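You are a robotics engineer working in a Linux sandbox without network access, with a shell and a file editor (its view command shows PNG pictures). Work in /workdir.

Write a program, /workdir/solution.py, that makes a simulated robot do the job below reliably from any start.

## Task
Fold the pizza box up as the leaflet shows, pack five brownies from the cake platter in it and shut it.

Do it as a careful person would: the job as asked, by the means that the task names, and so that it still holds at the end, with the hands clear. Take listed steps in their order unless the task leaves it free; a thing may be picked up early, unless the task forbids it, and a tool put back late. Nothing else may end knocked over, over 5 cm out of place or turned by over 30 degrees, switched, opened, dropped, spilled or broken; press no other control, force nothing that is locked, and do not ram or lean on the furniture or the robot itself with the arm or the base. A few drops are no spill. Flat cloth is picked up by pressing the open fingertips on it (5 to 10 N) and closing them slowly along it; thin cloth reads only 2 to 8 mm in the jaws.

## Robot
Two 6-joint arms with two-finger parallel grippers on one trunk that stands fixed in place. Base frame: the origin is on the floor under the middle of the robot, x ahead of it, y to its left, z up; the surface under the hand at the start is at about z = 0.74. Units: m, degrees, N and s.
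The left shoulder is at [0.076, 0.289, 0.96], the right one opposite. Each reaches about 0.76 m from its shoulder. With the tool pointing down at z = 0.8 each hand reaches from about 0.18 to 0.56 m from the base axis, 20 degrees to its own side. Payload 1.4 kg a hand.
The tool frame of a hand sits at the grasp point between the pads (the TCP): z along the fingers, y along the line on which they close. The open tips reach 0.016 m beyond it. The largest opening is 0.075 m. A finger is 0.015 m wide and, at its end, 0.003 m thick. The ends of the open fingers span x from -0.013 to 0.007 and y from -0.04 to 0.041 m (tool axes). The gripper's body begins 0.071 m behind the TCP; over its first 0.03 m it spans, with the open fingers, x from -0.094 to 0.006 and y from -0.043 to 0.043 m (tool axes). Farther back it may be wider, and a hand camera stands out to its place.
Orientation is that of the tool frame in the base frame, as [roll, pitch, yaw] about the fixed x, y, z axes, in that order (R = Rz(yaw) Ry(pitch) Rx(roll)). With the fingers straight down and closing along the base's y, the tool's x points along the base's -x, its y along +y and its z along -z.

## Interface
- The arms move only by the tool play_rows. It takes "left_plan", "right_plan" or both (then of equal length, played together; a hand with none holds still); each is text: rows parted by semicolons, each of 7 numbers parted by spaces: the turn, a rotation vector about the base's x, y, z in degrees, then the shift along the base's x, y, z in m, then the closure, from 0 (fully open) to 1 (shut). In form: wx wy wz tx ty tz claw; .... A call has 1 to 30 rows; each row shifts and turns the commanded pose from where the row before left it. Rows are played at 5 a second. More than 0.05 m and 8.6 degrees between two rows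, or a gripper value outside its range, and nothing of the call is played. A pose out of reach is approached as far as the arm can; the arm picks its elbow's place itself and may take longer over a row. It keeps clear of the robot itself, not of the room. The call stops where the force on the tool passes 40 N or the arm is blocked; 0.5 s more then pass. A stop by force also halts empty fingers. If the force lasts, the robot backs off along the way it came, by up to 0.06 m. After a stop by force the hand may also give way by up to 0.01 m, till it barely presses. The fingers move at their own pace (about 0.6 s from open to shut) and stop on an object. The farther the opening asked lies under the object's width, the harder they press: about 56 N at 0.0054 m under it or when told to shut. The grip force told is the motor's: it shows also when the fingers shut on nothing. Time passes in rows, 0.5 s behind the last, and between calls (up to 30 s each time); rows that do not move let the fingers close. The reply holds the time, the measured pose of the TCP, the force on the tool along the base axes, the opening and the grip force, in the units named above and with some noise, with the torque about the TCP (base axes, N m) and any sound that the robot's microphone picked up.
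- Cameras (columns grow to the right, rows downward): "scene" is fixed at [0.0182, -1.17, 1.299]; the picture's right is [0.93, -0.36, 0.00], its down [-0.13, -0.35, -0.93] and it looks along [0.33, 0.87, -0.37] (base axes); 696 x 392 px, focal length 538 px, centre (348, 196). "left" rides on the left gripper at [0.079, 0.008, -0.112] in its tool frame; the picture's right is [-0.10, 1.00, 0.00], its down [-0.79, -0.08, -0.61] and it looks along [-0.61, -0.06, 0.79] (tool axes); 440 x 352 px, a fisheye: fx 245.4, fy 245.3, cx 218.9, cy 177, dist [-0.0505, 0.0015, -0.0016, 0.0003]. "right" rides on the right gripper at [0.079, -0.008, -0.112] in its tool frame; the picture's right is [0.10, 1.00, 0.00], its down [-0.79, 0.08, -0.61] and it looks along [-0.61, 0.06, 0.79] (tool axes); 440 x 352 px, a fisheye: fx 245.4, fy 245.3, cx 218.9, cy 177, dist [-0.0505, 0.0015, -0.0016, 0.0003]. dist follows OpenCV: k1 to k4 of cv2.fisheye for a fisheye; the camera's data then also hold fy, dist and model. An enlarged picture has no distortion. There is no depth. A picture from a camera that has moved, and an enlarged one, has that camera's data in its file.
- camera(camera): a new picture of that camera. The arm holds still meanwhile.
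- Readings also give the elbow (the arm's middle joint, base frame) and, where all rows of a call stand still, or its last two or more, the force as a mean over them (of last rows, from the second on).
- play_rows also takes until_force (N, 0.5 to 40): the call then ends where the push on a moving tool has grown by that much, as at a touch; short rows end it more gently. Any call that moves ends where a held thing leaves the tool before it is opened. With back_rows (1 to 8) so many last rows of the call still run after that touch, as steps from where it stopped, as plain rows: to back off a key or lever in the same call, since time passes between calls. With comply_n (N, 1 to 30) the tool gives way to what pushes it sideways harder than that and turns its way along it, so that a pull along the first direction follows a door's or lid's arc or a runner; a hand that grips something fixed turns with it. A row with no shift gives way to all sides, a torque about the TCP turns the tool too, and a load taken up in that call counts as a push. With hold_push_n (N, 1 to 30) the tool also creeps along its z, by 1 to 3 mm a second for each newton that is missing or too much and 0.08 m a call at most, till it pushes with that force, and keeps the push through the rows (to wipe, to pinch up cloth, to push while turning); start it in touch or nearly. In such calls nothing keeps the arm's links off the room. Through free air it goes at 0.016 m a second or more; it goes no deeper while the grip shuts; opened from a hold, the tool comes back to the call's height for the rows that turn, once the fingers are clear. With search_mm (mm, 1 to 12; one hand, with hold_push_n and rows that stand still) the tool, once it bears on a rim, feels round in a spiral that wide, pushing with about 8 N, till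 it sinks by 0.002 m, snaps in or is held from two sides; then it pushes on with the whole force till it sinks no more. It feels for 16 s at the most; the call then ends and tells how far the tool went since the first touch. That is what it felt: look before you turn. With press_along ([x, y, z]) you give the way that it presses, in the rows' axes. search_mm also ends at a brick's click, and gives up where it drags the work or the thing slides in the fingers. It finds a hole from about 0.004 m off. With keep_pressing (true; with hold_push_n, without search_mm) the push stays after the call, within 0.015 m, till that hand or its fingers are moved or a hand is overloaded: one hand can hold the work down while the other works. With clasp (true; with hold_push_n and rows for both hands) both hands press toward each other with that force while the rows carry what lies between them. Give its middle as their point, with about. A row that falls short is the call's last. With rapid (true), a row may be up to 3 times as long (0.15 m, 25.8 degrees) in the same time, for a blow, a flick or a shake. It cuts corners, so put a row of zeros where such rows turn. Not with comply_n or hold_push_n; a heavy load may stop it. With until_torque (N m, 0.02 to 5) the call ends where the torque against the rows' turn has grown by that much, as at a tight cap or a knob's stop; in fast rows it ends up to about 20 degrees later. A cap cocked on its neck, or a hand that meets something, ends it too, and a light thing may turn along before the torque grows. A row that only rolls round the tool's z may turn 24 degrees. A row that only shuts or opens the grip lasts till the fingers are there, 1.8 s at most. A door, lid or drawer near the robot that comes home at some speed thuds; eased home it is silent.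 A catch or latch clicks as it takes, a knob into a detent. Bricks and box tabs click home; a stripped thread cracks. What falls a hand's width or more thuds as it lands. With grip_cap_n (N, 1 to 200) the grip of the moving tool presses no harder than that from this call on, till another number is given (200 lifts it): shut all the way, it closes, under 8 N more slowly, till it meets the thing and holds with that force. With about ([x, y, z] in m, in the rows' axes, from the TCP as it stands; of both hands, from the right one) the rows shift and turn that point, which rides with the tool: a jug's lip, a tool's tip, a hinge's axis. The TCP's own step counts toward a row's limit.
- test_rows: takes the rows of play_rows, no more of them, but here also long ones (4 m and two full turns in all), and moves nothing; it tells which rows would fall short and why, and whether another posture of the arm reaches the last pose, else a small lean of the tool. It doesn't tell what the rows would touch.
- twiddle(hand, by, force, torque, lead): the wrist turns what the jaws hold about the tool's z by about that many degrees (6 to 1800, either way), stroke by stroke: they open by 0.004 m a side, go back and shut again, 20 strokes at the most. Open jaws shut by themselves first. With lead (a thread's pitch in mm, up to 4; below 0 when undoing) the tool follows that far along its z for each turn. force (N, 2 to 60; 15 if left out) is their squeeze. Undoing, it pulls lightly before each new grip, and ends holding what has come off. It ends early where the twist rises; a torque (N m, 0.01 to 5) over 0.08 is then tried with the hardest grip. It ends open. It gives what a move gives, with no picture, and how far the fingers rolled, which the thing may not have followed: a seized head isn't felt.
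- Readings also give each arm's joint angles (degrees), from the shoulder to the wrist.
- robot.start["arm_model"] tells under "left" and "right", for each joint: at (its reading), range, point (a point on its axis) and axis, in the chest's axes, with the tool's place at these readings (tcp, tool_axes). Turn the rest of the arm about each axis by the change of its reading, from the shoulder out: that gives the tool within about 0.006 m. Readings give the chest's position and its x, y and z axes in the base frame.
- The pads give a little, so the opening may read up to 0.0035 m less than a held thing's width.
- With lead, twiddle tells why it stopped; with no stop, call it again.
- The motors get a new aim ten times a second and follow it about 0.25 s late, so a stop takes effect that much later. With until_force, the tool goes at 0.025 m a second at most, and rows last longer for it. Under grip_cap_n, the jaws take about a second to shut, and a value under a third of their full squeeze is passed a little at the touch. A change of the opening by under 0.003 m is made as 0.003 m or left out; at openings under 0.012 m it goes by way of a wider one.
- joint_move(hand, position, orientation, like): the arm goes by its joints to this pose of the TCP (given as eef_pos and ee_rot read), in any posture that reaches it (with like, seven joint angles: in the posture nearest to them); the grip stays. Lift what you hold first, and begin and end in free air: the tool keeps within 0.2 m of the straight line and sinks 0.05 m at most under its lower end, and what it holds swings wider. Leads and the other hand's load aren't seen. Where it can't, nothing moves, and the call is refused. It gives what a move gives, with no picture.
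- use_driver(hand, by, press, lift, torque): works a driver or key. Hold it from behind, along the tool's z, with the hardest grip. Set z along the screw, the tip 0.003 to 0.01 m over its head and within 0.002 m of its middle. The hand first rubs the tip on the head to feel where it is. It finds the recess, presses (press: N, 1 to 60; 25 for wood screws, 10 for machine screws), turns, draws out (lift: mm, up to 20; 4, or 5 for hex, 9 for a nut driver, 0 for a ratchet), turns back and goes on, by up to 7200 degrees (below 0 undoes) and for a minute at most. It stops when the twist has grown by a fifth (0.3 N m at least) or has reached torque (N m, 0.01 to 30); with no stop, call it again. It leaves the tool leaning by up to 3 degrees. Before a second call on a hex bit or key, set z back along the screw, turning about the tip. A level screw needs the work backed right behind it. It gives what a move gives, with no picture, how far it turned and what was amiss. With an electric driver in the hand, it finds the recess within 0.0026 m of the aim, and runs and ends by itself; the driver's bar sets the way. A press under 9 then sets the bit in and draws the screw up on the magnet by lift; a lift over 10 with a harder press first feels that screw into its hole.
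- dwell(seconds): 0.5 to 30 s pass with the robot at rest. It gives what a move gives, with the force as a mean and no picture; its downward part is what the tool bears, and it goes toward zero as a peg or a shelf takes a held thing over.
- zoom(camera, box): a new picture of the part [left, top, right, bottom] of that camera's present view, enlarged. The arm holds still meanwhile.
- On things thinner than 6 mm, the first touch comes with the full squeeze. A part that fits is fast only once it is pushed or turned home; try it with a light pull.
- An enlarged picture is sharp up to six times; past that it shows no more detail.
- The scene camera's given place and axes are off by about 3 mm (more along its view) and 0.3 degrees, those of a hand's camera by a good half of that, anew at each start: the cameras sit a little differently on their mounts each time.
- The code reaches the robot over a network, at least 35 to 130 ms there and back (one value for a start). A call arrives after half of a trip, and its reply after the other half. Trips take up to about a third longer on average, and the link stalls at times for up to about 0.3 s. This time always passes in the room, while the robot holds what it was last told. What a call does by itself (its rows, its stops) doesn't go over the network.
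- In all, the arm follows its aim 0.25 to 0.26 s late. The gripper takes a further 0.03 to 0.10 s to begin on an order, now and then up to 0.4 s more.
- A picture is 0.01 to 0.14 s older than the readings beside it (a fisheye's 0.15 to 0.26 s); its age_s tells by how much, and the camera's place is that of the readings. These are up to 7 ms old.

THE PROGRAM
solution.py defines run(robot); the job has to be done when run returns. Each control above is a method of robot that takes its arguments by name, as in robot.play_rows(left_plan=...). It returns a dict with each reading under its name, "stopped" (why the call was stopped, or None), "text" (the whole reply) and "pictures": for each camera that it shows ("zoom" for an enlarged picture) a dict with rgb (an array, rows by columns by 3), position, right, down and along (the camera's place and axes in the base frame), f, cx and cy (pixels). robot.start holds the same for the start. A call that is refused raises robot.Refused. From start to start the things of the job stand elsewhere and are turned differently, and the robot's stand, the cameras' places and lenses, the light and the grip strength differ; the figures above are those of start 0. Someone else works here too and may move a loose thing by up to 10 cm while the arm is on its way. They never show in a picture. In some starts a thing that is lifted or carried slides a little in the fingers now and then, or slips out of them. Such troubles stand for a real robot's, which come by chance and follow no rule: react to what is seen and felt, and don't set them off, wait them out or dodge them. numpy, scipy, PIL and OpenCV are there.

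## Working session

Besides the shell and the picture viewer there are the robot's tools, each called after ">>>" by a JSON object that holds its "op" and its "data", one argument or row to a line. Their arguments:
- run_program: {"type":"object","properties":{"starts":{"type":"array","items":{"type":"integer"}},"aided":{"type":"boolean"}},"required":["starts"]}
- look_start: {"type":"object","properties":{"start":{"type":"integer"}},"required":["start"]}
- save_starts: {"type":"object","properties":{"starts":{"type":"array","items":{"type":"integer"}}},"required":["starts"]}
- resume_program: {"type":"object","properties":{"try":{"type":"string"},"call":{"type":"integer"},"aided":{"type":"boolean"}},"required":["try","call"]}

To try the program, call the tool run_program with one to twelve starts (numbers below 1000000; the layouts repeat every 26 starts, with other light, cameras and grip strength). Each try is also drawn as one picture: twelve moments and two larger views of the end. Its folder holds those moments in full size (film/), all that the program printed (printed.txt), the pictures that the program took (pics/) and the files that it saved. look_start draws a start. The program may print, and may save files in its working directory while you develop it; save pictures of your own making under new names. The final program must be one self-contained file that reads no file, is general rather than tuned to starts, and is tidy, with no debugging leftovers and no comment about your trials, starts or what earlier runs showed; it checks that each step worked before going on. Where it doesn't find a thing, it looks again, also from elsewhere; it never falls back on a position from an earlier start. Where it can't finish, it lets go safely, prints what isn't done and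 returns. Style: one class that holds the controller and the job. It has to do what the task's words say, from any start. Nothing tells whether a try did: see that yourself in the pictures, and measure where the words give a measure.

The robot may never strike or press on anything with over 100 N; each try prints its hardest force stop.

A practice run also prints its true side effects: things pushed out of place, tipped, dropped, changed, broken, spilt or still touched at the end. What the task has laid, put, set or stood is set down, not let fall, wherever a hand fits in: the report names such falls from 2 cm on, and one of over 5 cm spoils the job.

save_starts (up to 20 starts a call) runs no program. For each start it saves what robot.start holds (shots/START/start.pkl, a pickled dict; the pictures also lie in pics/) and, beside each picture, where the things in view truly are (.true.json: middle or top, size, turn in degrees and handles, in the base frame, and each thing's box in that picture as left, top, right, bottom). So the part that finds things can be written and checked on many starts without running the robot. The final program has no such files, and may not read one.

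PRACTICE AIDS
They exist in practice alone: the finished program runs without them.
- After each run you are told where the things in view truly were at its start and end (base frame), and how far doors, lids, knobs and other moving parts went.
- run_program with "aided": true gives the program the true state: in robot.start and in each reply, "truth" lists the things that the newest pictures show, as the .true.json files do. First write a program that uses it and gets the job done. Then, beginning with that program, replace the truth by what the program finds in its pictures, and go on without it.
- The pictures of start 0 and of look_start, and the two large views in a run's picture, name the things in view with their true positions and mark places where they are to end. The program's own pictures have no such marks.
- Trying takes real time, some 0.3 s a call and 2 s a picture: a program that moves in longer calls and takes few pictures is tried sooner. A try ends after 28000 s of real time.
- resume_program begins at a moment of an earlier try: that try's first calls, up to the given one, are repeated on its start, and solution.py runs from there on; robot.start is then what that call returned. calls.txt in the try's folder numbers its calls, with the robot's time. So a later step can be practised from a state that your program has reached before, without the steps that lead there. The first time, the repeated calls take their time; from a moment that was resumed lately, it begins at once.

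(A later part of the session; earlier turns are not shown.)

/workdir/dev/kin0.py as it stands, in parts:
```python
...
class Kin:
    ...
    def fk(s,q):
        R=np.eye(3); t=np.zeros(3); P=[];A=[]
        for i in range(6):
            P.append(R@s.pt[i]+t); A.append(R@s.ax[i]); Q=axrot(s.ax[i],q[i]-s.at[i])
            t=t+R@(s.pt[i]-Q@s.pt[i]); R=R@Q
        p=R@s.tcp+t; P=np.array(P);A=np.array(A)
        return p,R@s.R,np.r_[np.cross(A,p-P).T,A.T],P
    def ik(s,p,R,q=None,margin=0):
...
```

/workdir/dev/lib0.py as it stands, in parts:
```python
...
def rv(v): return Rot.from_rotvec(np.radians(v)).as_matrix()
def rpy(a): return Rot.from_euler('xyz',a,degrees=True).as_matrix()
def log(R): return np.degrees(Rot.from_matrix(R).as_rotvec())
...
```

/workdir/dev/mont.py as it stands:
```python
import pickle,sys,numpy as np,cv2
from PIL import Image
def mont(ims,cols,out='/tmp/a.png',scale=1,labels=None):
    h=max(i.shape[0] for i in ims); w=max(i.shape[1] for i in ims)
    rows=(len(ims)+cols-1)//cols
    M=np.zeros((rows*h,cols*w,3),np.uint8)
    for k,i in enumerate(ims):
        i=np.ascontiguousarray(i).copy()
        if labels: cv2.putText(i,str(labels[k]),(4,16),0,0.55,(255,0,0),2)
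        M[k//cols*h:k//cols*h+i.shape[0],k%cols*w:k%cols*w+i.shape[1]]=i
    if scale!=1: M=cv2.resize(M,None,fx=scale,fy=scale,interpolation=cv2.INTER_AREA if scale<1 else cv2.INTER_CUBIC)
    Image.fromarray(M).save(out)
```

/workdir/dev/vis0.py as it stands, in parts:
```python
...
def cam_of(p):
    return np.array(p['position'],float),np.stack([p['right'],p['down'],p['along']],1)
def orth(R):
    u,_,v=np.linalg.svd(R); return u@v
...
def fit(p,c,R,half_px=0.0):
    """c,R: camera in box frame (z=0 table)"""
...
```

```bash
cd /workdir && cat > dev/cal1.py <<'E'
import sys,pickle; sys.path.insert(0,'/workdir/dev')
from lib0 import *; from kin0 import *; from vis0 import *
np.set_printoptions(precision=2,suppress=True,linewidth=200)
B=np.array([0.376,0.053,0.74]); RB=rv([0,0,1.3]); out=[]
for s in (20,46,72):
    d=f'/workdir/runs/018_start{s}'; L=pickle.load(open(d+'/L.pkl','rb')); st=pickle.load(open(d+'/start.pkl','rb'))
    K={h:Kin(st,h) for h in('left','right')}
    for e in L:
        if 'pic' not in e: continue
        h=e['cam']; r=e['r']; p=e['pic']; c,R=cam_of(p); R=orth(R); tp=np.array(r[h+'_eef_pos']); TR=rpy(r[h+'_ee_rot'])
        q=np.radians(r[h+'_joint angles'])[[0,1,3,4,5,6]]; q,_=K[h].ik(tp,TR,q); qc,_=K[h].ik(*e['cmd'][h],q)
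        best=None
        for dp in ([0,0,0],[0.008,0.008*(1 if h=='left' else -1),0],[0,0,-0.01],[-0.008,0,0.005]):
            try: c1,R1,m,res,_=fit(p,(c+dp-B)@RB,RB.T@R)
            except Exception: continue
            sc=(abs(res)<0.6).sum()
            if best is None or sc>best[0]: best=(sc,c1,R1,m.sum())
            if sc>0.85*m.sum() and sc>120: break
        out.append(dict(s=s,h=h,q=q,qc=qc,tp=tp,TR=TR,c=c,R=R,c1=RB@best[1]+B,R1=RB@best[2],n=best[0],m=best[3],w=r[h+'_grip_width'],F=np.r_[r[h+'_contact_force'],r[h+'_ft_torque']]))
pickle.dump(out,open('/workdir/dev/cal1.pkl','wb'))
E
time python3 dev/cal1.py; python3 - <<'E'
import sys,pickle; sys.path.insert(0,'/workdir/dev')
from lib0 import *; from kin0 import *
np.set_printoptions(precision=1,suppress=True,linewidth=200)
O=pickle.load(open('/workdir/dev/cal1.pkl','rb')); st=pickle.load(open('/workdir/runs/018_start20/start.pkl','rb'))
K={h:Kin(st,h) for h in('left','right')}
for o in O:
    if o['s']==20 and o['h']=='right':
        D=o['R1']@o['R'].T; tt=o['c1']+D@(o['tp']-o['c']); J=K[o['h']].fk(o['q'])[2]
        dq=np.linalg.solve(J,np.r_[tt-o['tp'],np.radians(log(D))])
        print(o['n'],o['m'],'q',np.degrees(o['q']).round(),'dq',np.degrees(dq),'lag',np.degrees(o['qc']-o['q']))
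E
```

```text
207 226 q [ 18.  31.  83.  43.  75. -46.] dq [ 0.2 -4.6  6.5 -6.7 -0.1  0. ] lag [-0.1  0.1  0.3 -0.8 -0.8 -0.8]
208 217 q [ 17.  32.  77.  45.  75. -50.] dq [ 0.4 -5.   7.3 -7.1 -0.2 -0. ] lag [-0.5 -0.2  1.  -0.4 -0.7 -0.6]
287 298 q [ 17.   8. 124.  31.  75. -34.] dq [ 0.4 -5.2  4.8 -4.9  0.1  0.3] lag [-0.2 -0.9  1.3 -0.9 -0.   0.2]
292 299 q [ 17.   5. 131.  24.  77. -32.] dq [ 0.8 -5.4  4.7 -4.5  0.   0.3] lag [-0.5 -0.6  1.  -1.1  0.3  0.1]
229 237 q [ 15.   3. 115.  52.  97.  18.] dq [ 1.2 -5.2  4.4 -4.6 -0.1  0.7] lag [-0.2  0.6 -1.1  0.8  0.3  0.3]
248 254 q [ 18.   6. 114.  52. 100.  20.] dq [ 1.3 -5.3  4.8 -4.9  0.   1.2] lag [ 0.1  0.6 -0.7  0.3  0.4  0.1]
285 294 q [ 21.  15. 114.  44.  86.  26.] dq [ 1.2 -5.3  5.5 -5.9  0.5  1.2] lag [ 0.2  0.7 -0.  -0.4 -0.6  0.6]
322 346 q [ 21.  14. 116.  44.  82.  30.] dq [ 1.3 -5.3  5.2 -5.7  0.5  1.3] lag [ 0.2 -0.6  0.3 -0.  -0.8  0.4]
316 331 q [ 11.  18.  99.  75.  81. -15.] dq [ 0.7 -5.   4.9 -5.8 -0.2  0.5] lag [-0.1  0.5 -0.6  0.3  0.3 -0.4]
327 341 q [ 13.  20.  94.  77.  82. -14.] dq [ 0.5 -5.1  5.2 -6.  -0.2  0.6] lag [ 0.3  0.5 -0.5  0.2  0.4  0.4]
237 263 q [  9.  54.  57.  79.  67. -76.] dq [-0.  -6.8 11.4 -9.9 -0.2 -0.3] lag [-0.3  1.3 -2.   1.2 -0.5 -0.7]
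257 264 q [ 10.  56.  50.  85.  68. -75.] dq [ -0.3  -7.8  13.5 -11.   -0.2  -0.3] lag [ 0.2  1.3 -2.1  1.4  0.2  0.2]
102 105 q [ 15.  30.  80.  53. 111.  24.] dq [ 1.1 -2.7  3.3 -4.   0.6  1.3] lag [ 0.1  0.2 -0.8  0.6  0.5  0.6]
91 93 q [ 15.  30.  82.  46. 110.  25.] dq [ 1.4 -2.9  3.5 -4.1  0.9  1.1] lag [-0.4 -0.1  0.8 -0.6 -0.4  0.2]
320 347 q [ 16.   5. 115.  52.  81.  30.] dq [ 1.2 -5.6  4.9 -5.2  0.4  1.2] lag [-0.1 -0.7  0.4  0.7 -0.5  0.1]
322 346 q [ 18.   5. 119.  49.  80.  33.] dq [ 1.3 -5.6  4.8 -5.1  0.5  1.3] lag [ 0.2 -0.6  0.1  0.  -0.4  0.1]
204 206 q [ 26.  -7. 123.  48. 109.  31.] dq [ 2.4 -5.2  3.8 -3.3  0.6  2.2] lag [-0.  -0.7  0.6  0.4  0.3 -0.4]
195 197 q [ 29.  -3. 120.  49. 113.  35.] dq [ 2.3 -5.2  4.2 -3.7  0.4  2. ] lag [-0.2  0.7 -1.3  0.9  0.2  0.2]
162 170 q [14. 31. 89. 34. 83.  7.] dq [ 0.4 -4.1  5.3 -5.6 -0.1  0.2] lag [-0.1  1.1 -2.1  0.3 -0.4 -0.5]
159 163 q [15. 36. 86. 34. 83.  7.] dq [ 0.1 -3.8  5.2 -5.5 -0.3  0.1] lag [ 0.4  0.8 -1.5 -0.1  0.3  0.4]
269 275 q [ 14.  24.  93.  55.  72. -70.] dq [ 0.2 -4.5  5.3 -5.7 -0.2 -0.2] lag [-0.2 -0.9  0.3  0.8 -0.3 -0.8]
250 260 q [ 14.  22.  97.  54.  76. -69.] dq [ 0.  -4.4  5.  -5.4 -0.2 -0.1] lag [ 0.4 -0.9  0.2 -0.1  0.6  0.3]
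233 249 q [ 25.  35.  97.  70. 104.  -8.] dq [ 1.1 -4.3  5.7 -6.8 -0.7  1.2] lag [-0.   0.7 -1.   1.   0.2  0.1]
241 254 q [ 24.  35.  97.  71. 102.  -8.] dq [ 1.4 -4.4  5.7 -6.8 -0.6  1.2] lag [-0.2  0.  -0.5  0.8 -0.3 -0.4]
169 171 q [ 17.  29.  83.  63. 103.  15.] dq [ 1.1 -3.9  4.8 -5.3 -0.2  0.8] lag [-0.3 -0.9 -1.  -0.2  0.6  0.4]
175 176 q [ 17.  26.  87.  62. 103.  11.] dq [ 0.8 -4.2  5.  -5.5 -0.4  0.5] lag [-0.4 -0.5  0.   0.2 -0.  -0.7]
168 169 q [17. 50. 54. 75. 95. 26.] dq [ 0.8 -5.6  9.2 -8.2  0.3  1. ] lag [ 0.   2.  -1.7  1.  -0.2  0.2]
170 173 q [17. 52. 49. 81. 95. 28.] dq [ 1.2 -6.1 10.4 -8.8  0.4  1.2] lag [-0.4  1.1 -2.1  1.  -0.4  0.4]
310 316 q [  5.  35.  86.  57.  71. -67.] dq [-0.2 -4.8  6.6 -6.7 -0.2 -0.5] lag [-0.3 -0.7 -0.2  0.9 -0.7 -0.6]
302 309 q [  7.  41.  75.  65.  72. -65.] dq [-0.4 -5.4  8.  -7.6 -0.3 -0.5] lag [ 0.2  1.  -1.5  1.3  0.3  0.1]
real	0m21.201s
user	0m20.745s
sys	0m0.608s
```

```bash
cd /workdir && python3 - <<'E'
import sys,pickle; sys.path.insert(0,'/workdir/dev')
from lib0 import *; from kin0 import *
np.set_printoptions(precision=1,suppress=True,linewidth=200)
O=pickle.load(open('/workdir/dev/cal1.pkl','rb'))
for s,h in((20,'right'),(46,'left')):
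  for o in [o for o in O if o['s']==s and o['h']==h][::2]:
        D=o['R1']@o['R'].T; tt=o['c1']+D@(o['tp']-o['c'])
        print(o['n'],'q',np.degrees(o['q']).round(),'dp',(tt-o['tp'])*1e3,'dR',log(D),'tool',o['TR'].T@log(D),'dcam',(o['c1']-o['c'])*1e3)
st=pickle.load(open('/workdir/runs/018_start20/start.pkl','rb')); K=Kin(st,'right'); np.set_printoptions(precision=4); print(K.pt,K.ax,K.tcp,np.degrees(K.at))
E
```

```text
207 q [ 18.  31.  83.  43.  75. -46.] dp [-0.6  1.8  8.1] dR [ 1.6 -4.5  0.2] tool [ 3.2 -3.3 -1.3] dcam [-5.2 -0.1  0.9]
287 q [ 17.   8. 124.  31.  75. -34.] dp [-1.6  2.   8.3] dR [ 1.6 -5.   0.2] tool [ 2.7 -4.2 -1.5] dcam [-7.2 -0.1  0.1]
229 q [ 15.   3. 115.  52.  97.  18.] dp [-1.4  6.5  4.8] dR [ 1.6 -5.2  0.6] tool [-2.  -5.1  0.2] dcam [-9.7  2.9 -4.6]
285 q [ 21.  15. 114.  44.  86.  26.] dp [-2.2  5.4  4.6] dR [ 1.7 -5.4 -0. ] tool [-2.1 -5.2 -0.4] dcam [-11.5   2.6  -4.9]
316 q [ 11.  18.  99.  75.  81. -15.] dp [ 0.5  4.2 -1.8] dR [ 1.2 -5.7  0.1] tool [ 1.5 -5.6 -1. ] dcam [-11.1   1.6  -7.7]
237 q [  9.  54.  57.  79.  67. -76.] dp [1.  0.5 0.2] dR [ 1.1 -5.3  0.2] tool [ 4.7 -1.3 -2.3] dcam [-5.3 -0.8 -0.3]
102 q [ 15.  30.  80.  53. 111.  24.] dp [2.1 8.  6.1] dR [ 0.7 -3.8 -0.2] tool [-1.1 -3.4  1.5] dcam [-2.2  7.6 -1.1]
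320 q [ 16.   5. 115.  52.  81.  30.] dp [-2.2  5.   4.6] dR [ 1.3 -5.6  0. ] tool [-2.6 -5.1 -1. ] dcam [-12.2   2.6  -4.8]
204 q [ 26.  -7. 123.  48. 109.  31.] dp [-5.   9.5  6.1] dR [ 2.4 -4.9  0.2] tool [-2.8 -4.5  1.6] dcam [-10.9   6.2  -3.4]
162 q [14. 31. 89. 34. 83.  7.] dp [-1.1  3.8  9.6] dR [ 1.2 -4.2  0.3] tool [-0.8 -4.2 -0.7] dcam [-5.4  1.9  0.4]
269 q [ 14.  24.  93.  55.  72. -70.] dp [0.9 2.4 6.7] dR [ 1.3 -4.8  0.4] tool [ 4.3 -1.8 -1.9] dcam [-4.9  0.5  3.3]
233 q [ 25.  35.  97.  70. 104.  -8.] dp [-3.2  7.4 -6.5] dR [ 2.5 -5.1 -0.2] tool [ 0.6 -5.5  1.6] dcam [-15.1   1.6 -10. ]
169 q [ 17.  29.  83.  63. 103.  15.] dp [0.4 8.6 3.5] dR [ 1.6 -4.3  0.3] tool [-1.4 -4.3  0.7] dcam [-6.8  5.4 -3.9]
168 q [17. 50. 54. 75. 95. 26.] dp [1.2 6.4 0.8] dR [ 1.1 -4.6 -0.2] tool [-1.8 -4.3  0.6] dcam [-7.2  4.7 -6. ]
310 q [  5.  35.  86.  57.  71. -67.] dp [ 1.1 -0.5  4.8] dR [ 0.7 -5.1  0.3] tool [ 4.3 -2.  -2. ] dcam [-5.2 -1.6  1.8]
234 q [ 30.  11. 111.  32.  90.  29.] dp [ 2.2  3.1 -2.8] dR [-0.1 -0.  -1.7] tool [0.8 0.3 1.5] dcam [ 3.2  6.6 -2.9]
249 q [23. 58. 48. 72. 80. -6.] dp [ 1.3  2.8 -2.9] dR [-1.1 -0.1 -1.5] tool [ 1.1 -0.4  1.5] dcam [ 2.9  6.5 -4.3]
211 q [ 16.  11. 117.  19.  75.  26.] dp [ 1.2  1.2 -2.9] dR [ 0.1 -0.5 -1.8] tool [0.7 0.3 1.7] dcam [ 1.9  4.8 -3.8]
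250 q [ 31.  42.  64.  70.  77. -24.] dp [ 1.2  2.7 -2.1] dR [-1.1 -0.2 -1. ] tool [ 0.7 -0.8  1.1] dcam [ 2.6  5.2 -4.1]
287 q [ 37.  29.  86.  56. 115. -26.] dp [-0.1  2.4 -3.2] dR [-0.3  1.2 -1.3] tool [ 1.1 -0.3  1.4] dcam [ 3.2  4.7 -2. ]
231 q [27. 34. 91. 50. 65. 26.] dp [-0.1  2.5 -1. ] dR [-0.9 -0.7 -1.3] tool [ 0.7 -0.1  1.6] dcam [-0.1  5.7 -2.8]
187 q [ 25.   4. 123.  29.  95.  36.] dp [ 0.2  1.  -2.3] dR [ 0.1  0.1 -1.5] tool [0.4 0.4 1.4] dcam [ 0.5  3.9 -2. ]
233 q [ 26.  29.  87.  62.  68. -64.] dp [ 0.1  0.9 -0.8] dR [-1.3 -0.6 -0.9] tool [-0.3 -1.2  1.3] dcam [ 1.1  2.3 -3.2]
177 q [ 30.  34.  91.  36.  91. -61.] dp [ 0.7  1.8 -2.7] dR [-0.6  0.4 -1.5] tool [ 0.6 -1.   1.2] dcam [ 4.   3.2 -3.5]
242 q [ 31.  15. 115.  44.  87. -11.] dp [-0.1 -0.8 -2.4] dR [-0.7 -0.2 -1.3] tool [ 0.5 -0.6  1.3] dcam [ 1.1  1.9 -3.6]
240 q [ 33.  25. 105.  41.  93. -13.] dp [-1.3 -1.9 -1.9] dR [-0.7  0.1 -1.7] tool [ 0.8 -0.6  1.6] dcam [ 0.9  1.3 -2.6]
288 q [ 26.  24. 100.  57.  76.  38.] dp [-1.9  0.1 -2.5] dR [-0.9 -0.8 -1.4] tool [ 0.9 -0.3  1.7] dcam [-3.1  3.7 -3.7]
215 q [ 29.  37.  66.  66.  73. -64.] dp [ 0.3  1.2 -1.5] dR [-1.  -0.3 -1.3] tool [ 0.1 -1.   1.3] dcam [ 2.5  2.3 -3.3]
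208 q [ 36.  27.  87.  65. 104. -27.] dp [-1.5 -1.5 -3.4] dR [-0.8  0.5 -1.2] tool [ 0.7 -0.7  1.2] dcam [ 0.7  1.1 -3.7]
250 q [13. 47. 54. 81. 68. 14.] dp [ 3.4  1.1 -4.1] dR [-1.4 -0.7 -1.3] tool [ 1.2 -0.1  1.7] dcam [ 3.3  5.4 -6.1]
[[ 0.0603 -0.3     0.9191]
 [ 0.0775 -0.3103  0.96  ]
 [ 0.0972 -0.3221  1.223 ]
 [ 0.3125 -0.4511  1.2479]
 [ 0.3469 -0.4717  1.1742]
 [ 0.3131 -0.4519  1.1386]] [[ 0.      0.      1.    ]
 [ 0.5139  0.8578  0.    ]
 [ 0.5139  0.8578  0.    ]
 [ 0.5139  0.8578  0.    ]
 [-0.8578  0.5139 -0.0078]
 [ 0.0012 -0.0131 -0.9999]] [ 0.2692 -0.4532  1.0076] [-30.93   5.    93.09  81.46  90.61 -30.4 ]
```

```bash
cd /workdir && cat > dev/cal2.py <<'E'
import sys,pickle; sys.path.insert(0,'/workdir/dev')
from lib0 import *; from kin0 import *
np.set_printoptions(precision=1,suppress=True,linewidth=200)
O=pickle.load(open('/workdir/dev/cal1.pkl','rb')); st=pickle.load(open('/workdir/runs/018_start20/start.pkl','rb'))
def skew(a): return np.array([[0,-a[2],a[1]],[a[2],0,-a[0]],[-a[1],a[0],0]])
def design(K,o,mode):
    p,R,J,P=K.fk(o['q']); c=o['c']; Jc=J.copy(); Jc[:3]=J[:3]-skew(c-p)@J[3:]
    mount=np.block([[R,np.zeros((3,3))],[np.zeros((3,3)),R]])
    base=np.block([[np.eye(3),-skew(c-[0.38,0,0.74])],[np.zeros((3,3)),np.eye(3)]])
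    A=[Jc,mount,base]; pr=[0.06]*6+[0.002]*3+[0.005]*3+[0.003]*3+[0.002,0.002,0.01]
    if mode>=1:
        g=np.array([0,0,-1.]); ms=[(1,0.5*(P[1]+P[2]),1.5),(2,0.5*(P[2]+P[3]),1.0),(3,P[4],0.45),(4,P[5],0.4),(5,p+R@[-0.035,0,-0.085],0.8)]
        tau=np.array([sum(m*9.8*J[3:,j]@np.cross(x-P[j],g) for k,x,m in ms if k>=j) for j in range(6)])
        A+=[Jc*tau]; pr+=[0.003]*3+[0.02]*3
        o['tau']=tau
    if mode>=2: A+=[Jc*np.tanh(tau/0.15)]; pr+=[0.01]*6
    if mode>=3: A+=[Jc*np.tanh((o['qc']-o['q'])/0.005)]; pr+=[0.01]*6
    return np.hstack(A),np.array(pr)
for s in (20,46,72):
  for h in('left','right'):
    K=Kin(st,h); Q=[o for o in O if o['s']==s and o['h']==h and o['n']>100]
    for mode in (0,1,3):
        A=np.array([design(K,o,mode)[0] for o in Q]); pr=design(K,Q[0],mode)[1]
        y=np.array([np.r_[o['c1']-o['c'],np.radians(log(o['R1']@o['R'].T))] for o in Q]); w=np.array([1e3]*3+[300]*3)
        Aw=(A*w[:,None]).reshape(-1,len(pr)); x=np.linalg.solve(Aw.T@Aw+np.diag(1/pr**2),Aw.T@(y*w).ravel()); r=y-A@x
        tip=np.array([r_[:3]+np.cross(r_[3:],o['tp']-o['c']) for r_,o in zip(r,Q)])
        print(s,h,mode,len(Q),'tip',tip.std(0)*1e3,'rot',np.degrees(r[:,3:].std(0)),'dq',np.degrees(x[:6]),'mnt',x[6:9]*1e3,np.degrees(x[9:12]),'base',x[12:15]*1e3,np.degrees(x[15:18]),(np.degrees(x[18:])*10).round().astype(int) if mode else '')
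E
python3 dev/cal2.py
```

```text
20 left 0 28 tip [1.7 3.4 2.4] rot [0.5 0.6 0.4] dq [-0.7  0.1  0.5 -1.1 -0.4 -2.3] mnt [-2.1 -1.4  1.4] [0.8 0.1 0.1] base [-3.4  1.8 -0.9] [ 0.1 -0.   0.3] 
20 left 1 28 tip [1.9 3.4 2.4] rot [0.5 0.5 0.4] dq [-0.7  0.1 -0.3 -1.3 -0.3 -2.3] mnt [-2.4 -1.4  1.4] [0.9 0.2 0.1] base [-3.1  1.6  0.6] [ 0.1 -0.1  0.3] [ 0  0  2 -4  5 -6]
20 left 3 28 tip [2.  3.6 2.3] rot [0.4 0.5 0.4] dq [-0.8 -0.4 -0.8 -0.8 -0.3 -2.4] mnt [-2.4 -1.3  1.1] [1.  0.2 0.1] base [-3.3  1.5 -2. ] [ 0.1 -0.1  0.3] [ 0  0  2  4 -1 -5  0  0  0 -6  2 -8 -2  0  1  0  0 -1]
20 right 0 29 tip [1.2 1.1 0.9] rot [0.2 0.5 0.2] dq [ 0.8 -0.4  1.5 -6.1 -0.2 -0.1] mnt [ 2.   0.9 -3. ] [-0.1 -0.2 -0. ] base [-11.   -5.8   4.8] [-0.2 -0.1 -0.9] 
20 right 1 29 tip [1.5 1.2 0.5] rot [0.2 0.2 0.2] dq [ 0.5 -3.1  2.5 -5.1 -0.4 -0.2] mnt [ 2.7  1.6 -0.9] [ 0.1 -0.2 -0.1] base [-7.5 -3.8  0.5] [-0.2 -0.2 -0.6] [ 0  2 -2  8  8  1]
20 right 3 29 tip [1.5 0.9 0.6] rot [0.2 0.2 0.1] dq [ 0.5 -3.1  2.6 -5.3 -0.4 -0.2] mnt [ 2.8  1.7 -0.8] [ 0.1 -0.2 -0.1] base [-7.5 -3.8  0.8] [-0.2 -0.1 -0.6] [ 0  2 -2  9  0  2  0 -1  1  0  1  3 -2  0  0  1 -1  0]
46 left 0 30 tip [1.3 1.5 1. ] rot [0.1 0.3 0.2] dq [-0.6  0.2  0.2 -0.5 -0.9 -2. ] mnt [-0.6 -1.1  0.1] [-0.  -0.2  0.1] base [-1.2  0.5 -0.6] [-0.1 -0.   0.1] 
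46 left 1 30 tip [1.4 1.4 1. ] rot [0.1 0.2 0.2] dq [-0.6 -0.4  0.5 -0.3 -0.9 -2. ] mnt [-0.5 -1.2  0.6] [-0.  -0.1  0.1] base [-0.5 -0.1 -2. ] [-0.1 -0.1  0.1] [ 0  0 -1  4  3 11]
46 left 3 30 tip [1.4 1.2 0.9] rot [0.1 0.2 0.1] dq [-0.6 -0.4  0.3 -0.4 -1.  -2. ] mnt [-1.  -1.   0.6] [-0.  -0.1  0.1] base [-0.8  0.  -1.9] [-0.1 -0.1  0.2] [ 0  0  0  1  2  2  0  0  0  4  0  3 -2  0  0  0 -1  0]
46 right 0 30 tip [0.8 0.7 0.6] rot [0.1 0.3 0.1] dq [ 0.7 -0.2  0.6 -5.4 -0.3 -0.4] mnt [-2.2  1.8  1.3] [ 0.1  0.1 -0.1] base [-11.7  -6.2   3.7] [-0.1  0.  -0.9] 
46 right 1 30 tip [0.9 0.7 0.3] rot [0.1 0.2 0.1] dq [ 0.7 -1.6  0.6 -4.8 -0.3 -0.3] mnt [-1.7  1.7  2.4] [ 0.1  0.1 -0.1] base [-10.4  -5.7   1.3] [-0.1 -0.1 -0.8] [ 0  1 -1  7  6  8]
46 right 3 30 tip [0.9 0.4 0.4] rot [0.1 0.2 0.1] dq [ 0.7 -1.3  0.7 -4.8 -0.4 -0.3] mnt [-1.7  1.7  2.2] [ 0.2  0.1 -0.1] base [-10.7  -5.9   1.4] [-0.1 -0.1 -0.8] [ 0  1 -1  4  0  2  0  0  0  2  2  3 -1  0  0  0  0  0]
72 left 0 30 tip [1.3 1.8 1.2] rot [0.3 0.4 0.2] dq [-0.8  0.1  0.8 -0.8 -1.2 -1.9] mnt [-4.6 -1.8  1.2] [-0.2  0.   0.1] base [0.9 0.1 0.9] [-0.   0.  -0.2] 
72 left 1 30 tip [1.2 1.7 1.2] rot [0.3 0.4 0.2] dq [-0.9 -1.3  1.  -0.7 -1.3 -2. ] mnt [-4.6 -1.8  2.3] [-0.1  0.1  0.1] base [ 2.1 -1.1 -0.2] [ 0.  -0.1 -0.1] [0 1 0 4 6 1]
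72 left 3 30 tip [1.1 1.5 1. ] rot [0.2 0.4 0.2] dq [-0.9 -1.2  0.7 -0.8 -1.3 -2. ] mnt [-4.3 -2.   1.8] [-0.1  0.1  0.1] base [ 2.2 -1.2 -0.1] [ 0.  -0.1 -0.1] [ 0  1  0  2 -7  0  0  0  0  1  4  0 -2  0  0  0  0  0]
72 right 0 28 tip [1.4 1.  1.1] rot [0.2 0.5 0.2] dq [ 0.9 -0.3  0.9 -5.6 -0.1 -0.5] mnt [-1.3 -0.6  0.4] [-0.2  0.   0. ] base [-11.6  -4.6   4.5] [-0.1  0.  -1.3] 
72 right 1 28 tip [1.5 1.  0.7] rot [0.2 0.4 0.2] dq [ 0.8 -2.3  1.9 -5.  -0.2 -0.4] mnt [-1.  -0.5  1.5] [-0.1 -0.   0. ] base [-9.5 -3.5  1.1] [-0.1 -0.1 -1.1] [ 0  1 -2  8  5  6]
72 right 3 28 tip [1.4 0.8 0.7] rot [0.1 0.4 0.1] dq [ 0.7 -2.1  1.6 -4.9 -0.2 -0.5] mnt [-1.1 -0.6  1.4] [-0.1 -0.   0. ] base [-9.7 -3.6  1.1] [-0.1 -0.1 -1.1] [ 0  1 -2  8 -1  1  0 -1  0  0  2  2 -2  0  0  0  0  0]
```

```bash
cd /workdir
cat > dev/lib1.py <<'E'
import numpy as np, pickle, cv2
from scipy.spatial.transform import Rotation as Rot
np.set_printoptions(precision=1,suppress=True,linewidth=200)
def rv(v): return Rot.from_rotvec(np.radians(v)).as_matrix()
def rpy(a): return Rot.from_euler('xyz',a,degrees=True).as_matrix()
def log(R): return np.degrees(Rot.from_matrix(R).as_rotvec())
def A(*v): return np.array(v,float)
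EX,EY,EZ=np.eye(3)
DOWN=np.diag([-1.,1,-1])
def ori(yaw=0,pitch=0,roll=0): return rv([0,0,yaw])@rv([0,-pitch,0])@rv([roll,0,0])@DOWN
def axrot(a,t):
    K=np.array([[0,-a[2],a[1]],[a[2],0,-a[0]],[-a[1],a[0],0]]); return np.eye(3)+np.sin(t)*K+(1-np.cos(t))*K@K
KP=A(80,80,80,10,10,10)
class Arm:
    def __init__(s,start,h):
        m=start['arm_model'][h]; k=[0,1,3,4,5,6]; ch=np.array(start['chest position']); s.h=h
        s.at=np.radians(m['at'])[k]; s.lim=np.radians(m['range'])[k]; s.pt=np.array(m['point'])[k]+ch
        s.ax=np.array(m['axis'])[k]; s.ax/=np.linalg.norm(s.ax,axis=1)[:,None]
        s.tcp=np.array(m['tcp'])+ch; u,_,v=np.linalg.svd(np.array(m['tool_axes']).T); s.R=u@v
        s.dq=np.zeros(6); s.shift=np.zeros(3)
    def fk(s,q):
        R=np.eye(3); t=np.zeros(3); P=[];Ax=[]
        for i in range(6):
            P.append(R@s.pt[i]+t); Ax.append(R@s.ax[i]); Q=axrot(s.ax[i],q[i]-s.at[i])
            t=t+R@(s.pt[i]-Q@s.pt[i]); R=R@Q
        p=R@s.tcp+t; P=np.array(P);Ax=np.array(Ax)
        return p,R@s.R,np.r_[np.cross(Ax,p-P).T,Ax.T],P
    def ik(s,p,R,q=None,slack=0.25):
        q=s.at.copy() if q is None else q.copy()
        for i in range(60):
            p0,R0,J,_=s.fk(q); e=np.r_[p-p0,0.2*Rot.from_matrix(R@R0.T).as_rotvec()]
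            if np.linalg.norm(e)<5e-5: break
            J[3:]*=0.2; d=J.T@np.linalg.solve(J@J.T+1e-4*np.eye(6),e); d*=min(1,0.4/np.abs(d).max())
            q=np.clip(q+d,s.lim[:,0]-slack*A(1,1,0,1,1,1),s.lim[:,1]+slack)
        return q,np.linalg.norm(e)
    def true(s,p,R):
        q,_=s.ik(p,R); p,R,_,_=s.fk(q+s.dq); return p+s.shift,R
    def command(s,p,R,loads=()):
        """loads: (tool point, force the tool exerts)"""
        q,e=s.ik(p-s.shift,R); J=s.fk(q)[2]; q=q-s.dq
        for t,F in loads: q=q+J.T@np.r_[F,np.cross(R@t,F)]/KP
        s.margin=np.degrees(min((q-s.lim[:,0]).min(),(s.lim[:,1]-q).min()))-e*1e4; s.q=q
        return s.fk(q)[:2]
def tip(side,w): return A(-0.002,side*(w/2+0.001),0.016)
class Bot:
    def __init__(s,robot):
        s.r=robot; s.last=robot.start; s.L=[]; s.ang={}
        st=pickle.load(open('/workdir/runs/018_start20/start.pkl','rb'))
        s.arm={h:Arm(st,h) for h in('left','right')}
        for h,(dq,sh) in pickle.load(open('/workdir/dev/cal20.pkl','rb')).items(): s.arm[h].dq=dq; s.arm[h].shift=sh
        s.cmd={h:s.pose(h) for h in s.arm}
        s.grip={h:min(1,max(0,round(1-s.last[h+'_grip_width']/0.075,2))) for h in s.arm}
        s.B=A(0.376,0.053,0.74); s.RB=rv([0,0,1.3]); s.yaw=1.3; s.truth(s.last)
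    def truth(s,r):
        T={t['name']:t for t in r.get('truth',[])}
        s.seen={n[10:]:t['now'] for n,t in T.items() if 'now' in t}; s.ang.update(s.seen)
        if 'pizza box' in T:
            t=T['pizza box']; s.B=A(*t['centre'][:2],0.74); y=(t['yaw']+360)%360-180; s.bz=t['centre'][2]; s.tilt=t['tilt']
            if abs(y-s.yaw)>0.6: s.yaw=y; s.RB=rv([0,0,y])
    def pose(s,h): return np.array(s.last[h+'_eef_pos']),rpy(s.last[h+'_ee_rot'])
    def w(s,h): return s.last[h+'_grip_width']
    def at(s,h,t=(0,0,0.016)):
        p,R=s.arm[h].true(*s.pose(h)); return (p+R@A(*t)-s.B)@s.RB
    def W(s,h,pt,R,t=(0,0,0.016),w=None,F=None,loads=()):
        R=s.RB@R; t=A(*t); L=[(A(*a),s.RB@A(*f)) for a,f in loads]+([(t,s.RB@A(*F))] if F is not None else [])
        p,R=s.arm[h].command(s.B+s.RB@A(*pt)-R@t,R,L)
        if s.arm[h].margin<0: print('LIMIT',h,'%.0f'%s.arm[h].margin,np.degrees(s.arm[h].q).round())
        return (p,R,None if w is None else float(np.clip(1-w/0.075,0,1)))
    def rows(s,h,way,step,turn):
        p,R=s.cmd[h]; g=s.grip[h]; out=[]
        for w in way:
            p1=p if w[0] is None else np.array(w[0],float); R1=R if w[1] is None else w[1]
            g1=w[2] if len(w)>2 and w[2] is not None else g
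            d=log(R1@R.T); n=int(max(1,np.ceil(np.linalg.norm(p1-p)/step),np.ceil(np.linalg.norm(d)/turn)))
            out+=[np.r_[d/n,(p1-p)/n,g+(g1-g)*(i+1)/n] for i in range(n)]; p,R,g=p1,R1,g1
        s.cmd[h]=(p,R); s.grip[h]=g
        return out
    def go(s,left=None,right=None,step=0.04,turn=8,**k):
        P={h:s.rows(h,w,step,turn) for h,w in(('left',left),('right',right)) if w}
        n=max(map(len,P.values()))
        for h in P: P[h]+=[np.r_[np.zeros(6),s.grip[h]]]*(n-len(P[h]))
        for i in range(0,n,30):
            s.last=s.r.play_rows(**{h+'_plan':';'.join(' '.join('%.5f'%v for v in r) for r in P[h][i:i+30]) for h in P},**k)
            bad=[l for l in s.last['text'].split('\n') if 'out of reach' in l]
            if s.last['stopped'] or bad:
                print('STOP',(s.last['stopped'] or bad[0])[-130:]); s.resync(P); break
        s.truth(s.last); s.L.append(dict(cmd=dict(s.cmd),r=s.last)); s.n=len(s.L)
        return s.last
    def resync(s,hands):
        for h in hands:
            a=s.arm[h]; q,_=a.ik(*s.pose(h)); J=a.fk(q)[2]
            s.cmd[h]=a.fk(q-J.T@np.r_[s.last[h+'_contact_force'],s.last[h+'_ft_torque']]/KP)[:2]
    def mv(s,h,way,**k): return s.go(**{h:way},**k)
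    def gr(s,h,w,**k): return s.mv(h,[(None,None,float(np.clip(1-w/0.075,0,1)))],**k)
    def pic(s,c,box=None,tag=''):
        r=s.r.zoom(camera=c,box=box) if box else s.r.camera(camera=c)
        p=r['pictures']['zoom' if box else c]; s.truth(r)
        s.L.append(dict(tag=tag,cam=c,pic=p,cmd=dict(s.cmd),r=s.last,truth=r.get('truth'),ang=dict(s.ang)))
        return p
    def st(s,tag,h,names=None,t=None):
        a={n:round(v) for n,v in s.seen.items() if (n in names if names else abs(v)>=1)}
        print('%s t%.0f'%(tag,s.last['time_s']),a,'B',(s.B[:2]*1e3).round(),s.yaw,s.tilt or '','F',A(*s.last[h+'_contact_force']).round(),'w%.1f'%(s.w(h)*1e3),'' if t is None else (s.at(h,t)*1e3).round())
    def save(s): pickle.dump(s.L,open('L.pkl','wb'))
    def state(s,name): pickle.dump((s.cmd,s.grip,s.ang),open(name+'.pkl','wb'))
E
cat > dev/cal3.py <<'E'
import sys; sys.path.insert(0,'/workdir/dev')
from lib1 import *
from scipy.optimize import least_squares
O=pickle.load(open('/workdir/dev/cal1.pkl','rb')); st=pickle.load(open('/workdir/runs/018_start20/start.pkl','rb')); out={}
for h in('left','right'):
    a=Arm(st,h); Q=[o for o in O if o['s']==20 and o['h']==h and o['n']>100]
    def f(x):
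        r=[]
        for o in Q:
            p,R,_,_=a.fk(o['q']+x[:6]); c=p+x[6:9]+R@(o['TR'].T@(o['c']-o['tp'])+x[9:12]); Rc=R@rv(x[12:15])@o['TR'].T@o['R']
            r+=[(c-o['c1'])*1e3,log(Rc@o['R1'].T)*4]
        return np.concatenate(r+[x[:6]/0.06,x[6:9]/0.01,x[9:12]/0.002,x[12:15]/0.2])
    x=least_squares(f,np.zeros(15),x_scale=[.01]*6+[.001]*6+[.2]*3,loss='soft_l1',f_scale=2).x; out[h]=(x[:6],x[6:9]); print(h,np.degrees(x[:6]),x[6:12]*1e3,x[12:])
pickle.dump(out,open('/workdir/dev/cal20.pkl','wb'))
E
python3 dev/cal3.py
cat > dev/pinch0.py <<'E'
class Pinch:
    def __init__(s,b,h,o,n,yaw,pitch,r=0.0516,d=0.015):
        s.b,s.h,s.o,s.n,s.r,s.d=b,h,A(*o),A(*n),r,d; s.a=np.cross(s.n,EZ); s.R0=ori(yaw,pitch); s.s=-np.sign(s.R0[:,1]@s.n)
    def P(s,rho,w,F=15,Fo=0,z=0.003,grip=None,d=None):
        return s.b.W(s.h,s.o-(d or s.d)*s.n+z*EZ,rv(s.a*rho)@s.R0,tip(s.s,w),w if grip is None else grip,F=(0,0,-F),loads=[(tip(-s.s,w),(0,0,-Fo))])
    def st(s,tag,names=None): s.b.st(tag,s.h,names,tip(s.s,s.b.w(s.h)))
E
cat > /tmp/e.py <<'E'
def run(robot):
    b=Bot(robot)
    b.go(right=[b.W('right',[-0.03,-0.3,0.2],ori(45))])
    def side(h,name,o,n,yaw,pitch,rho1):
        p=Pinch(b,h,o,n,yaw,pitch); N=[name]; W=lambda:b.w(h)
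        b.mv(h,[p.P(-2.3,0.075,0,z=0.06),p.P(-2.3,0.075,0,z=0.02)]); b.mv(h,[p.P(-2.3,0.075,0),p.P(-2.3,0.075,15,4)],step=0.015); p.st('down',N); b.pic(h)
        b.mv(h,[p.P(-2.3,0.066,15,4)]); p.st('pre',N)
        for k in range(3):
            b.gr(h,0.02,grip_cap_n=9); p.st('pinch',N); w=W()
            if w<0.04: break
            rho=rho1 if k==0 else 28
            b.mv(h,[p.P(r,w-r*1e-4,15,grip=0.02) for r in np.linspace(0,rho,7)[1:]]); p.st('stroke',N); b.pic(h)
            if W()<0.04: break
            b.mv(h,[p.P(rho,0.075,10),p.P(rho/2,0.075,12),p.P(0,0.075,15)],grip_cap_n=200); p.st('back',N)
        for rho in (10,20,30):
            b.gr(h,0.0,grip_cap_n=9); w=W()
            b.mv(h,[p.P(rho,w,12,grip=0)]); p.st('over%d'%rho,N)
            b.mv(h,[p.P(rho,0.05,12)],grip_cap_n=200); p.st('free',N)
        b.pic(h)
        b.mv(h,[p.P(15,0.05,0,z=0.01),p.P(10,0.05,0,z=0.1)]); b.last=robot.dwell(seconds=4); b.truth(b.last); p.st('dwell',N)
    side('left','left side',(0.0964,0.05,0),EX,-90,10,48)
    b.go(left=[b.W('left',[0,0.28,0.2],ori(-45))])
    side('right','right side',(-0.0964,-0.06,0),-EX,90,15,35)
    b.state('s'); b.save()
E
cat dev/lib1.py dev/pinch0.py /tmp/e.py > solution.py
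```

```text
left [-1.1  0.2  0.5 -1.  -0.4 -2.4] [-4.5 -2.  -1.2 -1.1 -1.5  0.1] [0.6 0.1 0. ]
right [-0.  -0.3  1.4 -6.2  0.  -0.2] [-16.9   0.1   5.7   2.1   0.6  -2.7] [-0.1 -0.2 -0. ]
```

>>> {"op": "run_program", "data": {
  "starts": [20],
  "aided": true
}}

```text
start 20: the program ran to its end; ended at 74 s after 40 calls; force stops 0; side effects: none; picture: runs/019_start20/film.png
truly, at the start (base frame, m): pizza box middle [0.376, 0.053, 0.741], turned -179.0 degrees; brownie middle [0.615, -0.15, 0.757], turned -87.0 degrees; pizza box inside top [0.376, 0.051, 0.743], turned -179.0 degrees; brownie middle [0.616, 0.16, 0.757], turned -87.0 degrees; brownie middle [0.616, -0.072, 0.757], turned -88.0 degrees; brownie middle [0.614, 0.083, 0.757], turned -92.0 degrees; brownie middle [0.615, 0.005, 0.757], turned -91.0 degrees; pizza box right front ear middle [0.251, 0.178, 0.741], turned to -0.0 degrees (shut 90.0, open 0.0); pizza box front wall middle [0.373, 0.18, 0.741], turned to -0.0 degrees (shut 90.0, open 0.0); pizza box wall top middle [0.373, 0.209, 0.741], turned to -0.0 degrees (shut 90.0, open 0.0); pizza box right side middle [0.254, 0.05, 0.741], turned to 0.0 degrees (shut 90.0, open 0.0); pizza box inner wall middle [0.372, 0.237, 0.741], turned to 0.0 degrees (shut 90.0, open 0.0); pizza box lid flap middle [0.382, -0.314, 0.741], turned to 0.0 degrees (shut 90.0, open 0.0); pizza box left front ear middle [0.495, 0.182, 0.741], turned to -0.0 degrees (shut 90.0, open 0.0); pizza box left side middle [0.498, 0.055, 0.741], turned to 0.0 degrees (shut 90.0, open 0.0); pizza box right back ear middle [0.256, -0.076, 0.741], turned to 0.0 degrees (shut 90.0, open 0.0)
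truly, at the end (base frame, m): pizza box middle [0.329, 0.043, 0.742], turned -173.0 degrees; pizza box inside top [0.33, 0.041, 0.743], turned -173.0 degrees; brownie middle [0.616, 0.16, 0.757], turned -87.0 degrees; brownie middle [0.616, -0.072, 0.757], turned -88.0 degrees; brownie middle [0.614, 0.083, 0.757], turned -92.0 degrees; brownie middle [0.615, 0.005, 0.757], turned -91.0 degrees; pizza box right back ear middle [0.224, -0.098, 0.742], turned to 0.7 degrees (shut 90.0, open 0.0); pizza box right side middle [0.208, 0.028, 0.741], turned to -0.9 degrees (shut 90.0, open 0.0); pizza box back wall middle [0.345, -0.083, 0.742], turned to -0.1 degrees (shut 90.0, open 0.0); pizza box right lid wing middle [0.249, -0.221, 0.742], turned to 0.0 degrees (shut 90.0, open 0.0); pizza box right front ear middle [0.193, 0.155, 0.741], turned to 0.0 degrees (shut 90.0, open 0.0); pizza box lid middle [0.36, -0.204, 0.742], turned to 0.0 degrees (shut 90.0, open 0.0); pizza box inner wall middle [0.307, 0.226, 0.742], turned to 0.0 degrees (shut 90.0, open 0.0); pizza box wall top middle [0.31, 0.198, 0.742], turned to 0.0 degrees (shut 90.0, open 0.0); pizza box front wall middle [0.314, 0.169, 0.742], turned to 0.0 degrees (shut 90.0, open 0.0); pizza box left back ear middle [0.466, -0.068, 0.742], turned to 0.0 degrees (shut 90.0, open 0.0)
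truly, parts that move: pizza box right front ear turns from 90 (shut) to 0 (open) degrees: -0 at the start, -0 to -0 on the way, 0 at the end; pizza box front wall turns from 90 (shut) to 0 (open) degrees: -0 at the start, -0 to -0 on the way, 0 at the end; pizza box wall top turns from 90 (shut) to 0 (open) degrees: -0 at the start, -0 to -0 on the way, 0 at the end; pizza box right side turns from 90 (shut) to 0 (open) degrees: 0 at the start, -0.9 to 0 on the way, -0.9 at the end; pizza box inner wall turns from 90 (shut) to 0 (open) degrees: 0 at the start, 0 to 0 on the way, 0 at the end; pizza box lid flap turns from 90 (shut) to 0 (open) degrees: 0 at the start, 0 to 0 on the way, 0 at the end; pizza box left front ear turns from 90 (shut) to 0 (open) degrees: -0 at the start, -0 to -0 on the way, 0 at the end; pizza box left side turns from 90 (shut) to 0 (open) degrees: 0 at the start, 0 to 0.1 on the way, 0 at the end
down t7 {'left side': 0} B [376.  53.] 1.3  F [-3. -1. 18.] w74.7 [80. 52. -2.]
pre t8 {'left side': 0} B [377.  53.] 1.3  F [ 3. -1. 17.] w65.4 [84. 52. -3.]
pinch t14 {'left side': 0} B [377.  53.] 1.3  F [ 1. -1. 17.] w61.9 [85. 52. -3.]
stroke t16 {'left side': 0} B [378.  53.] 1.3  F [ 0. -1. 12.] w40.3 [78. 52.  0.]
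back t18 {'left side': 0} B [378.  53.] 1.3  F [-1.  0. 12.] w74.9 [85. 52. -2.]
pinch t22 {'left side': 0} B [378.  53.] 1.3  F [-3. -0. 11.] w19.8 [110.  51.  -2.]
over10 t25 {'left side': 0} B [370.  51.] 2.0  F [ 5. -1.  7.] w0.0 [109.  51.  -0.]
free t26 {'left side': 0} B [363.  50.] 3.0  F [ 0. -2.  7.] w49.8 [101.  50.  -1.]
over20 t31 {'left side': 0} B [358.  50.] 4.0  F [ 4. -1.  8.] w0.0 [99. 49.  0.]
free t32 {'left side': 0} B [351.  48.] 5.0  F [3. 0. 6.] w49.4 [94. 51. -0.]
over30 t36 {'left side': 0} B [347.  47.] 6.0  F [4. 0. 9.] w0.0 [93. 54.  0.]
free t38 {'left side': 0} B [340.  45.] 7.0  F [3. 0. 8.] w49.0 [94. 54.  0.]
dwell t44 {'left side': 0} B [336.  44.] 7.0  F [-1.  0. -1.] w49.8 [82. 53. 94.]
STOP t of reach, approached as far as the arm can: row 9 (row 9: the arm would meet the robot's body; short by 0.021 m and 0.0 degrees)
STOP t of reach, approached as far as the arm can: row 1 (row 1: the arm would meet the robot's body; short by 0.012 m and 0.0 degrees)
down t49 {'right side': 0} B [336.  44.] 7.0  F [ 0. -1.  1.] w75.0 [-77. -61.  44.]
STOP t of reach, approached as far as the arm can: row 1 (row 1: the arm would meet the robot's body; short by 0.029 m and 4.0 degrees)
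pre t51 {'right side': 0} B [336.  44.] 7.0  F [-0. -1.  0.] w72.0 [-79. -61.  44.]
pinch t54 {'right side': 0} B [336.  44.] 7.0  F [-0. -0.  0.] w21.1 [-105.  -60.   40.]
over10 t57 {'right side': 0} B [336.  44.] 7.0  F [-2. -0. 18.] w0.0 [-105.  -74.    5.]
free t58 {'right side': 0} B [336.  44.] 7.0  F [-1.  0. 21.] w48.8 [-105.  -74.    5.]
over20 t62 {'right side': 0} B [333.  44.] 7.0  F [-2.  1. 15.] w0.0 [-105.  -73.    4.]
free t63 {'right side': 0} B [333.  44.] 7.0  F [ 0.  2. 17.] w48.8 [-107.  -72.    5.]
over30 t67 {'right side': 0} B [329.  43.] 7.0  F [-4.  0. 14.] w0.0 [-106.  -72.    4.]
free t68 {'right side': -1} B [329.  43.] 7.0  F [ 2.  1. 13.] w48.8 [-107.  -72.    5.]
dwell t74 {'right side': -1} B [329.  43.] 7.0  F [-0.  0. -0.] w49.8 [-91. -72.  89.]
```

```bash
cd /workdir && python3 - <<'E'
import sys,pickle; sys.path.insert(0,'dev')
from mont import *
L=[e for e in pickle.load(open(f'runs/019_start20/L.pkl','rb')) if 'pic' in e]
mont([L[i]['pic']['rgb'][90:260,110:340] for i in (0,1)],2,scale=2.2)
L=[e for e in pickle.load(open(f'runs/019_start20/L.pkl','rb')) if 'pic' not in e]
for e in L[2:6]: r=e['r']; print(r['left_ee_rot'],r['left_contact_force'],r['left_ft_torque'],r['left_gripper_force'])
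E
head -12 runs/019_start20/calls.txt | cut -c1-60
```

```text
[-177.5, 8.1, 92.5] [-2.6, -0.9, 17.5] [0.05, -0.62, 0.0] 0.2
[-178.2, 8.7, 92.5] [3.4, -0.9, 17.1] [0.07, 0.62, -0.01] 0.0
[-178.0, 8.7, 92.6] [1.4, -0.6, 16.9] [0.03, 0.44, -0.04] 8.5
[134.9, 7.9, 84.5] [0.5, -0.7, 12.3] [0.01, 0.04, 0.0] 0.1
1 1.8 s play_rows
2 5.0 s play_rows
3 6.9 s play_rows
4 7.0 s camera
5 8.3 s play_rows
6 13.8 s play_rows
7 15.8 s play_rows
8 15.9 s camera
9 18.1 s play_rows
10 22.4 s play_rows
11 24.2 s play_rows
12 25.3 s play_rows
```

View /tmp/a.png

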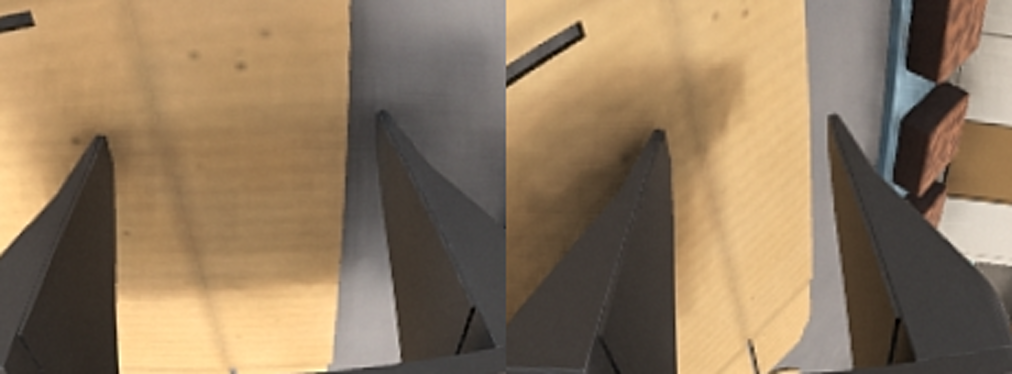

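```bash
cd /workdir
cat > dev/pinch0.py <<'E'
class Pinch:
    def __init__(s,b,h,o,n,yaw,pitch,r=0.0516,d=0.018):
        s.b,s.h,s.o,s.n,s.r,s.d=b,h,A(*o),A(*n),r,d; s.a=np.cross(s.n,EZ); s.R0=ori(yaw,pitch); s.s=-np.sign(s.R0[:,1]@s.n)
        s.pt=s.o-s.d*s.n+0.003*EZ
    def P(s,rho,w,F=15,Fo=0,z=0.0,grip=None):
        return s.b.W(s.h,s.pt+z*EZ,rv(s.a*rho)@s.R0,tip(s.s,w),w if grip is None else grip,F=(0,0,-F),loads=[(tip(-s.s,w),(0,0,-Fo))])
    def anchor(s): s.pt=s.b.at(s.h,tip(s.s,s.b.w(s.h)))
    def share(s):
        r=s.b.last; F=A(*r[s.h+'_contact_force'])@s.b.RB; M=A(*r[s.h+'_ft_torque'])@s.b.RB
        return 0.5-(M@s.a-0.016*F@s.n)/(max(F[2],1)*(s.b.w(s.h)+0.002))
    def st(s,tag,names=None): s.b.st(tag+' sh%.2f g%.0f'%(s.share(),s.b.last[s.h+'_gripper_force']),s.h,names,tip(s.s,s.b.w(s.h)))
E
cat > /tmp/e.py <<'E'
def run(robot):
    b=Bot(robot)
    b.go(right=[b.W('right',[-0.03,-0.3,0.2],ori(45))])
    def side(h,name,o,n,yaw,pitch,rho1):
        p=Pinch(b,h,o,n,yaw,pitch); N=[name]; W=lambda:b.w(h); ang=lambda:b.ang.get(name,0)
        b.mv(h,[p.P(-2.3,0.075,0,z=0.06),p.P(-2.3,0.075,0,z=0.02)]); b.mv(h,[p.P(-2.3,0.075,0),p.P(-2.3,0.075,16,9)],step=0.015); p.st('down',N)
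        b.mv(h,[p.P(-2.3,0.075,16+i*0.1,9,grip=0.057) for i in range(6)],grip_cap_n=17); p.st('pinch',N)
        p.anchor(); w=W()
        b.mv(h,[p.P(-2,w,24,0,grip=0.054),p.P(3,w,24,grip=0.054),p.P(10,w,24,grip=0.053)],turn=4,grip_cap_n=15); p.st('lift',N)
        if ang()<5: b.mv(h,[p.P(0,0.075,0,z=0.1)],grip_cap_n=200); return
        p.anchor(); w=W()
        b.mv(h,[p.P(r,w-(r-10)*1e-4,22,grip=0.045) for r in np.linspace(10,rho1,6)[1:]],grip_cap_n=12); p.st('stroke',N); b.pic(h); p.anchor(); rho=rho1
        for k in range(3):
            b.mv(h,[p.P(rho,0.070,10),p.P(rho/2,0.070,12),p.P(0,0.070,20)],grip_cap_n=200); p.st('back',N)
            w=0.0516*np.cos(np.radians(ang()))+0.003+(p.o-p.pt)@p.n
            b.mv(h,[p.P(0,w,20+i*0.1,grip=0.02) for i in range(8)],grip_cap_n=12); p.st('pinch',N); p.anchor(); w=W()
            if ang()>65: break
            rho=30
            b.mv(h,[p.P(r,w-r*1e-4,20,grip=0.015) for r in np.linspace(0,rho,5)[1:]]); p.st('stroke',N); p.anchor()
            if ang()>75: break
        for rho in (10,20,30):
            w=max(0.004,(p.o-p.pt)@p.n+0.002)
            b.mv(h,[p.P(rho,w,15+0.1*i,grip=0) for i in range(7)],grip_cap_n=12); p.st('over%d'%rho,N)
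            b.mv(h,[p.P(rho,0.05,12,z=0.0),p.P(rho,0.05,12.1)],grip_cap_n=200); p.st('free',N)
            if ang()>85: break
        b.pic(h)
        b.mv(h,[p.P(15,0.05,0,z=0.01),p.P(10,0.05,0,z=0.1)]); b.last=robot.dwell(seconds=3); b.truth(b.last); p.st('dwell',N)
    side('left','left side',(0.0964,0.05,0),EX,-90,10,48)
    b.state('s'); b.save()
E
cat dev/lib1.py dev/pinch0.py /tmp/e.py > solution.py
```

```text
(no output)
```

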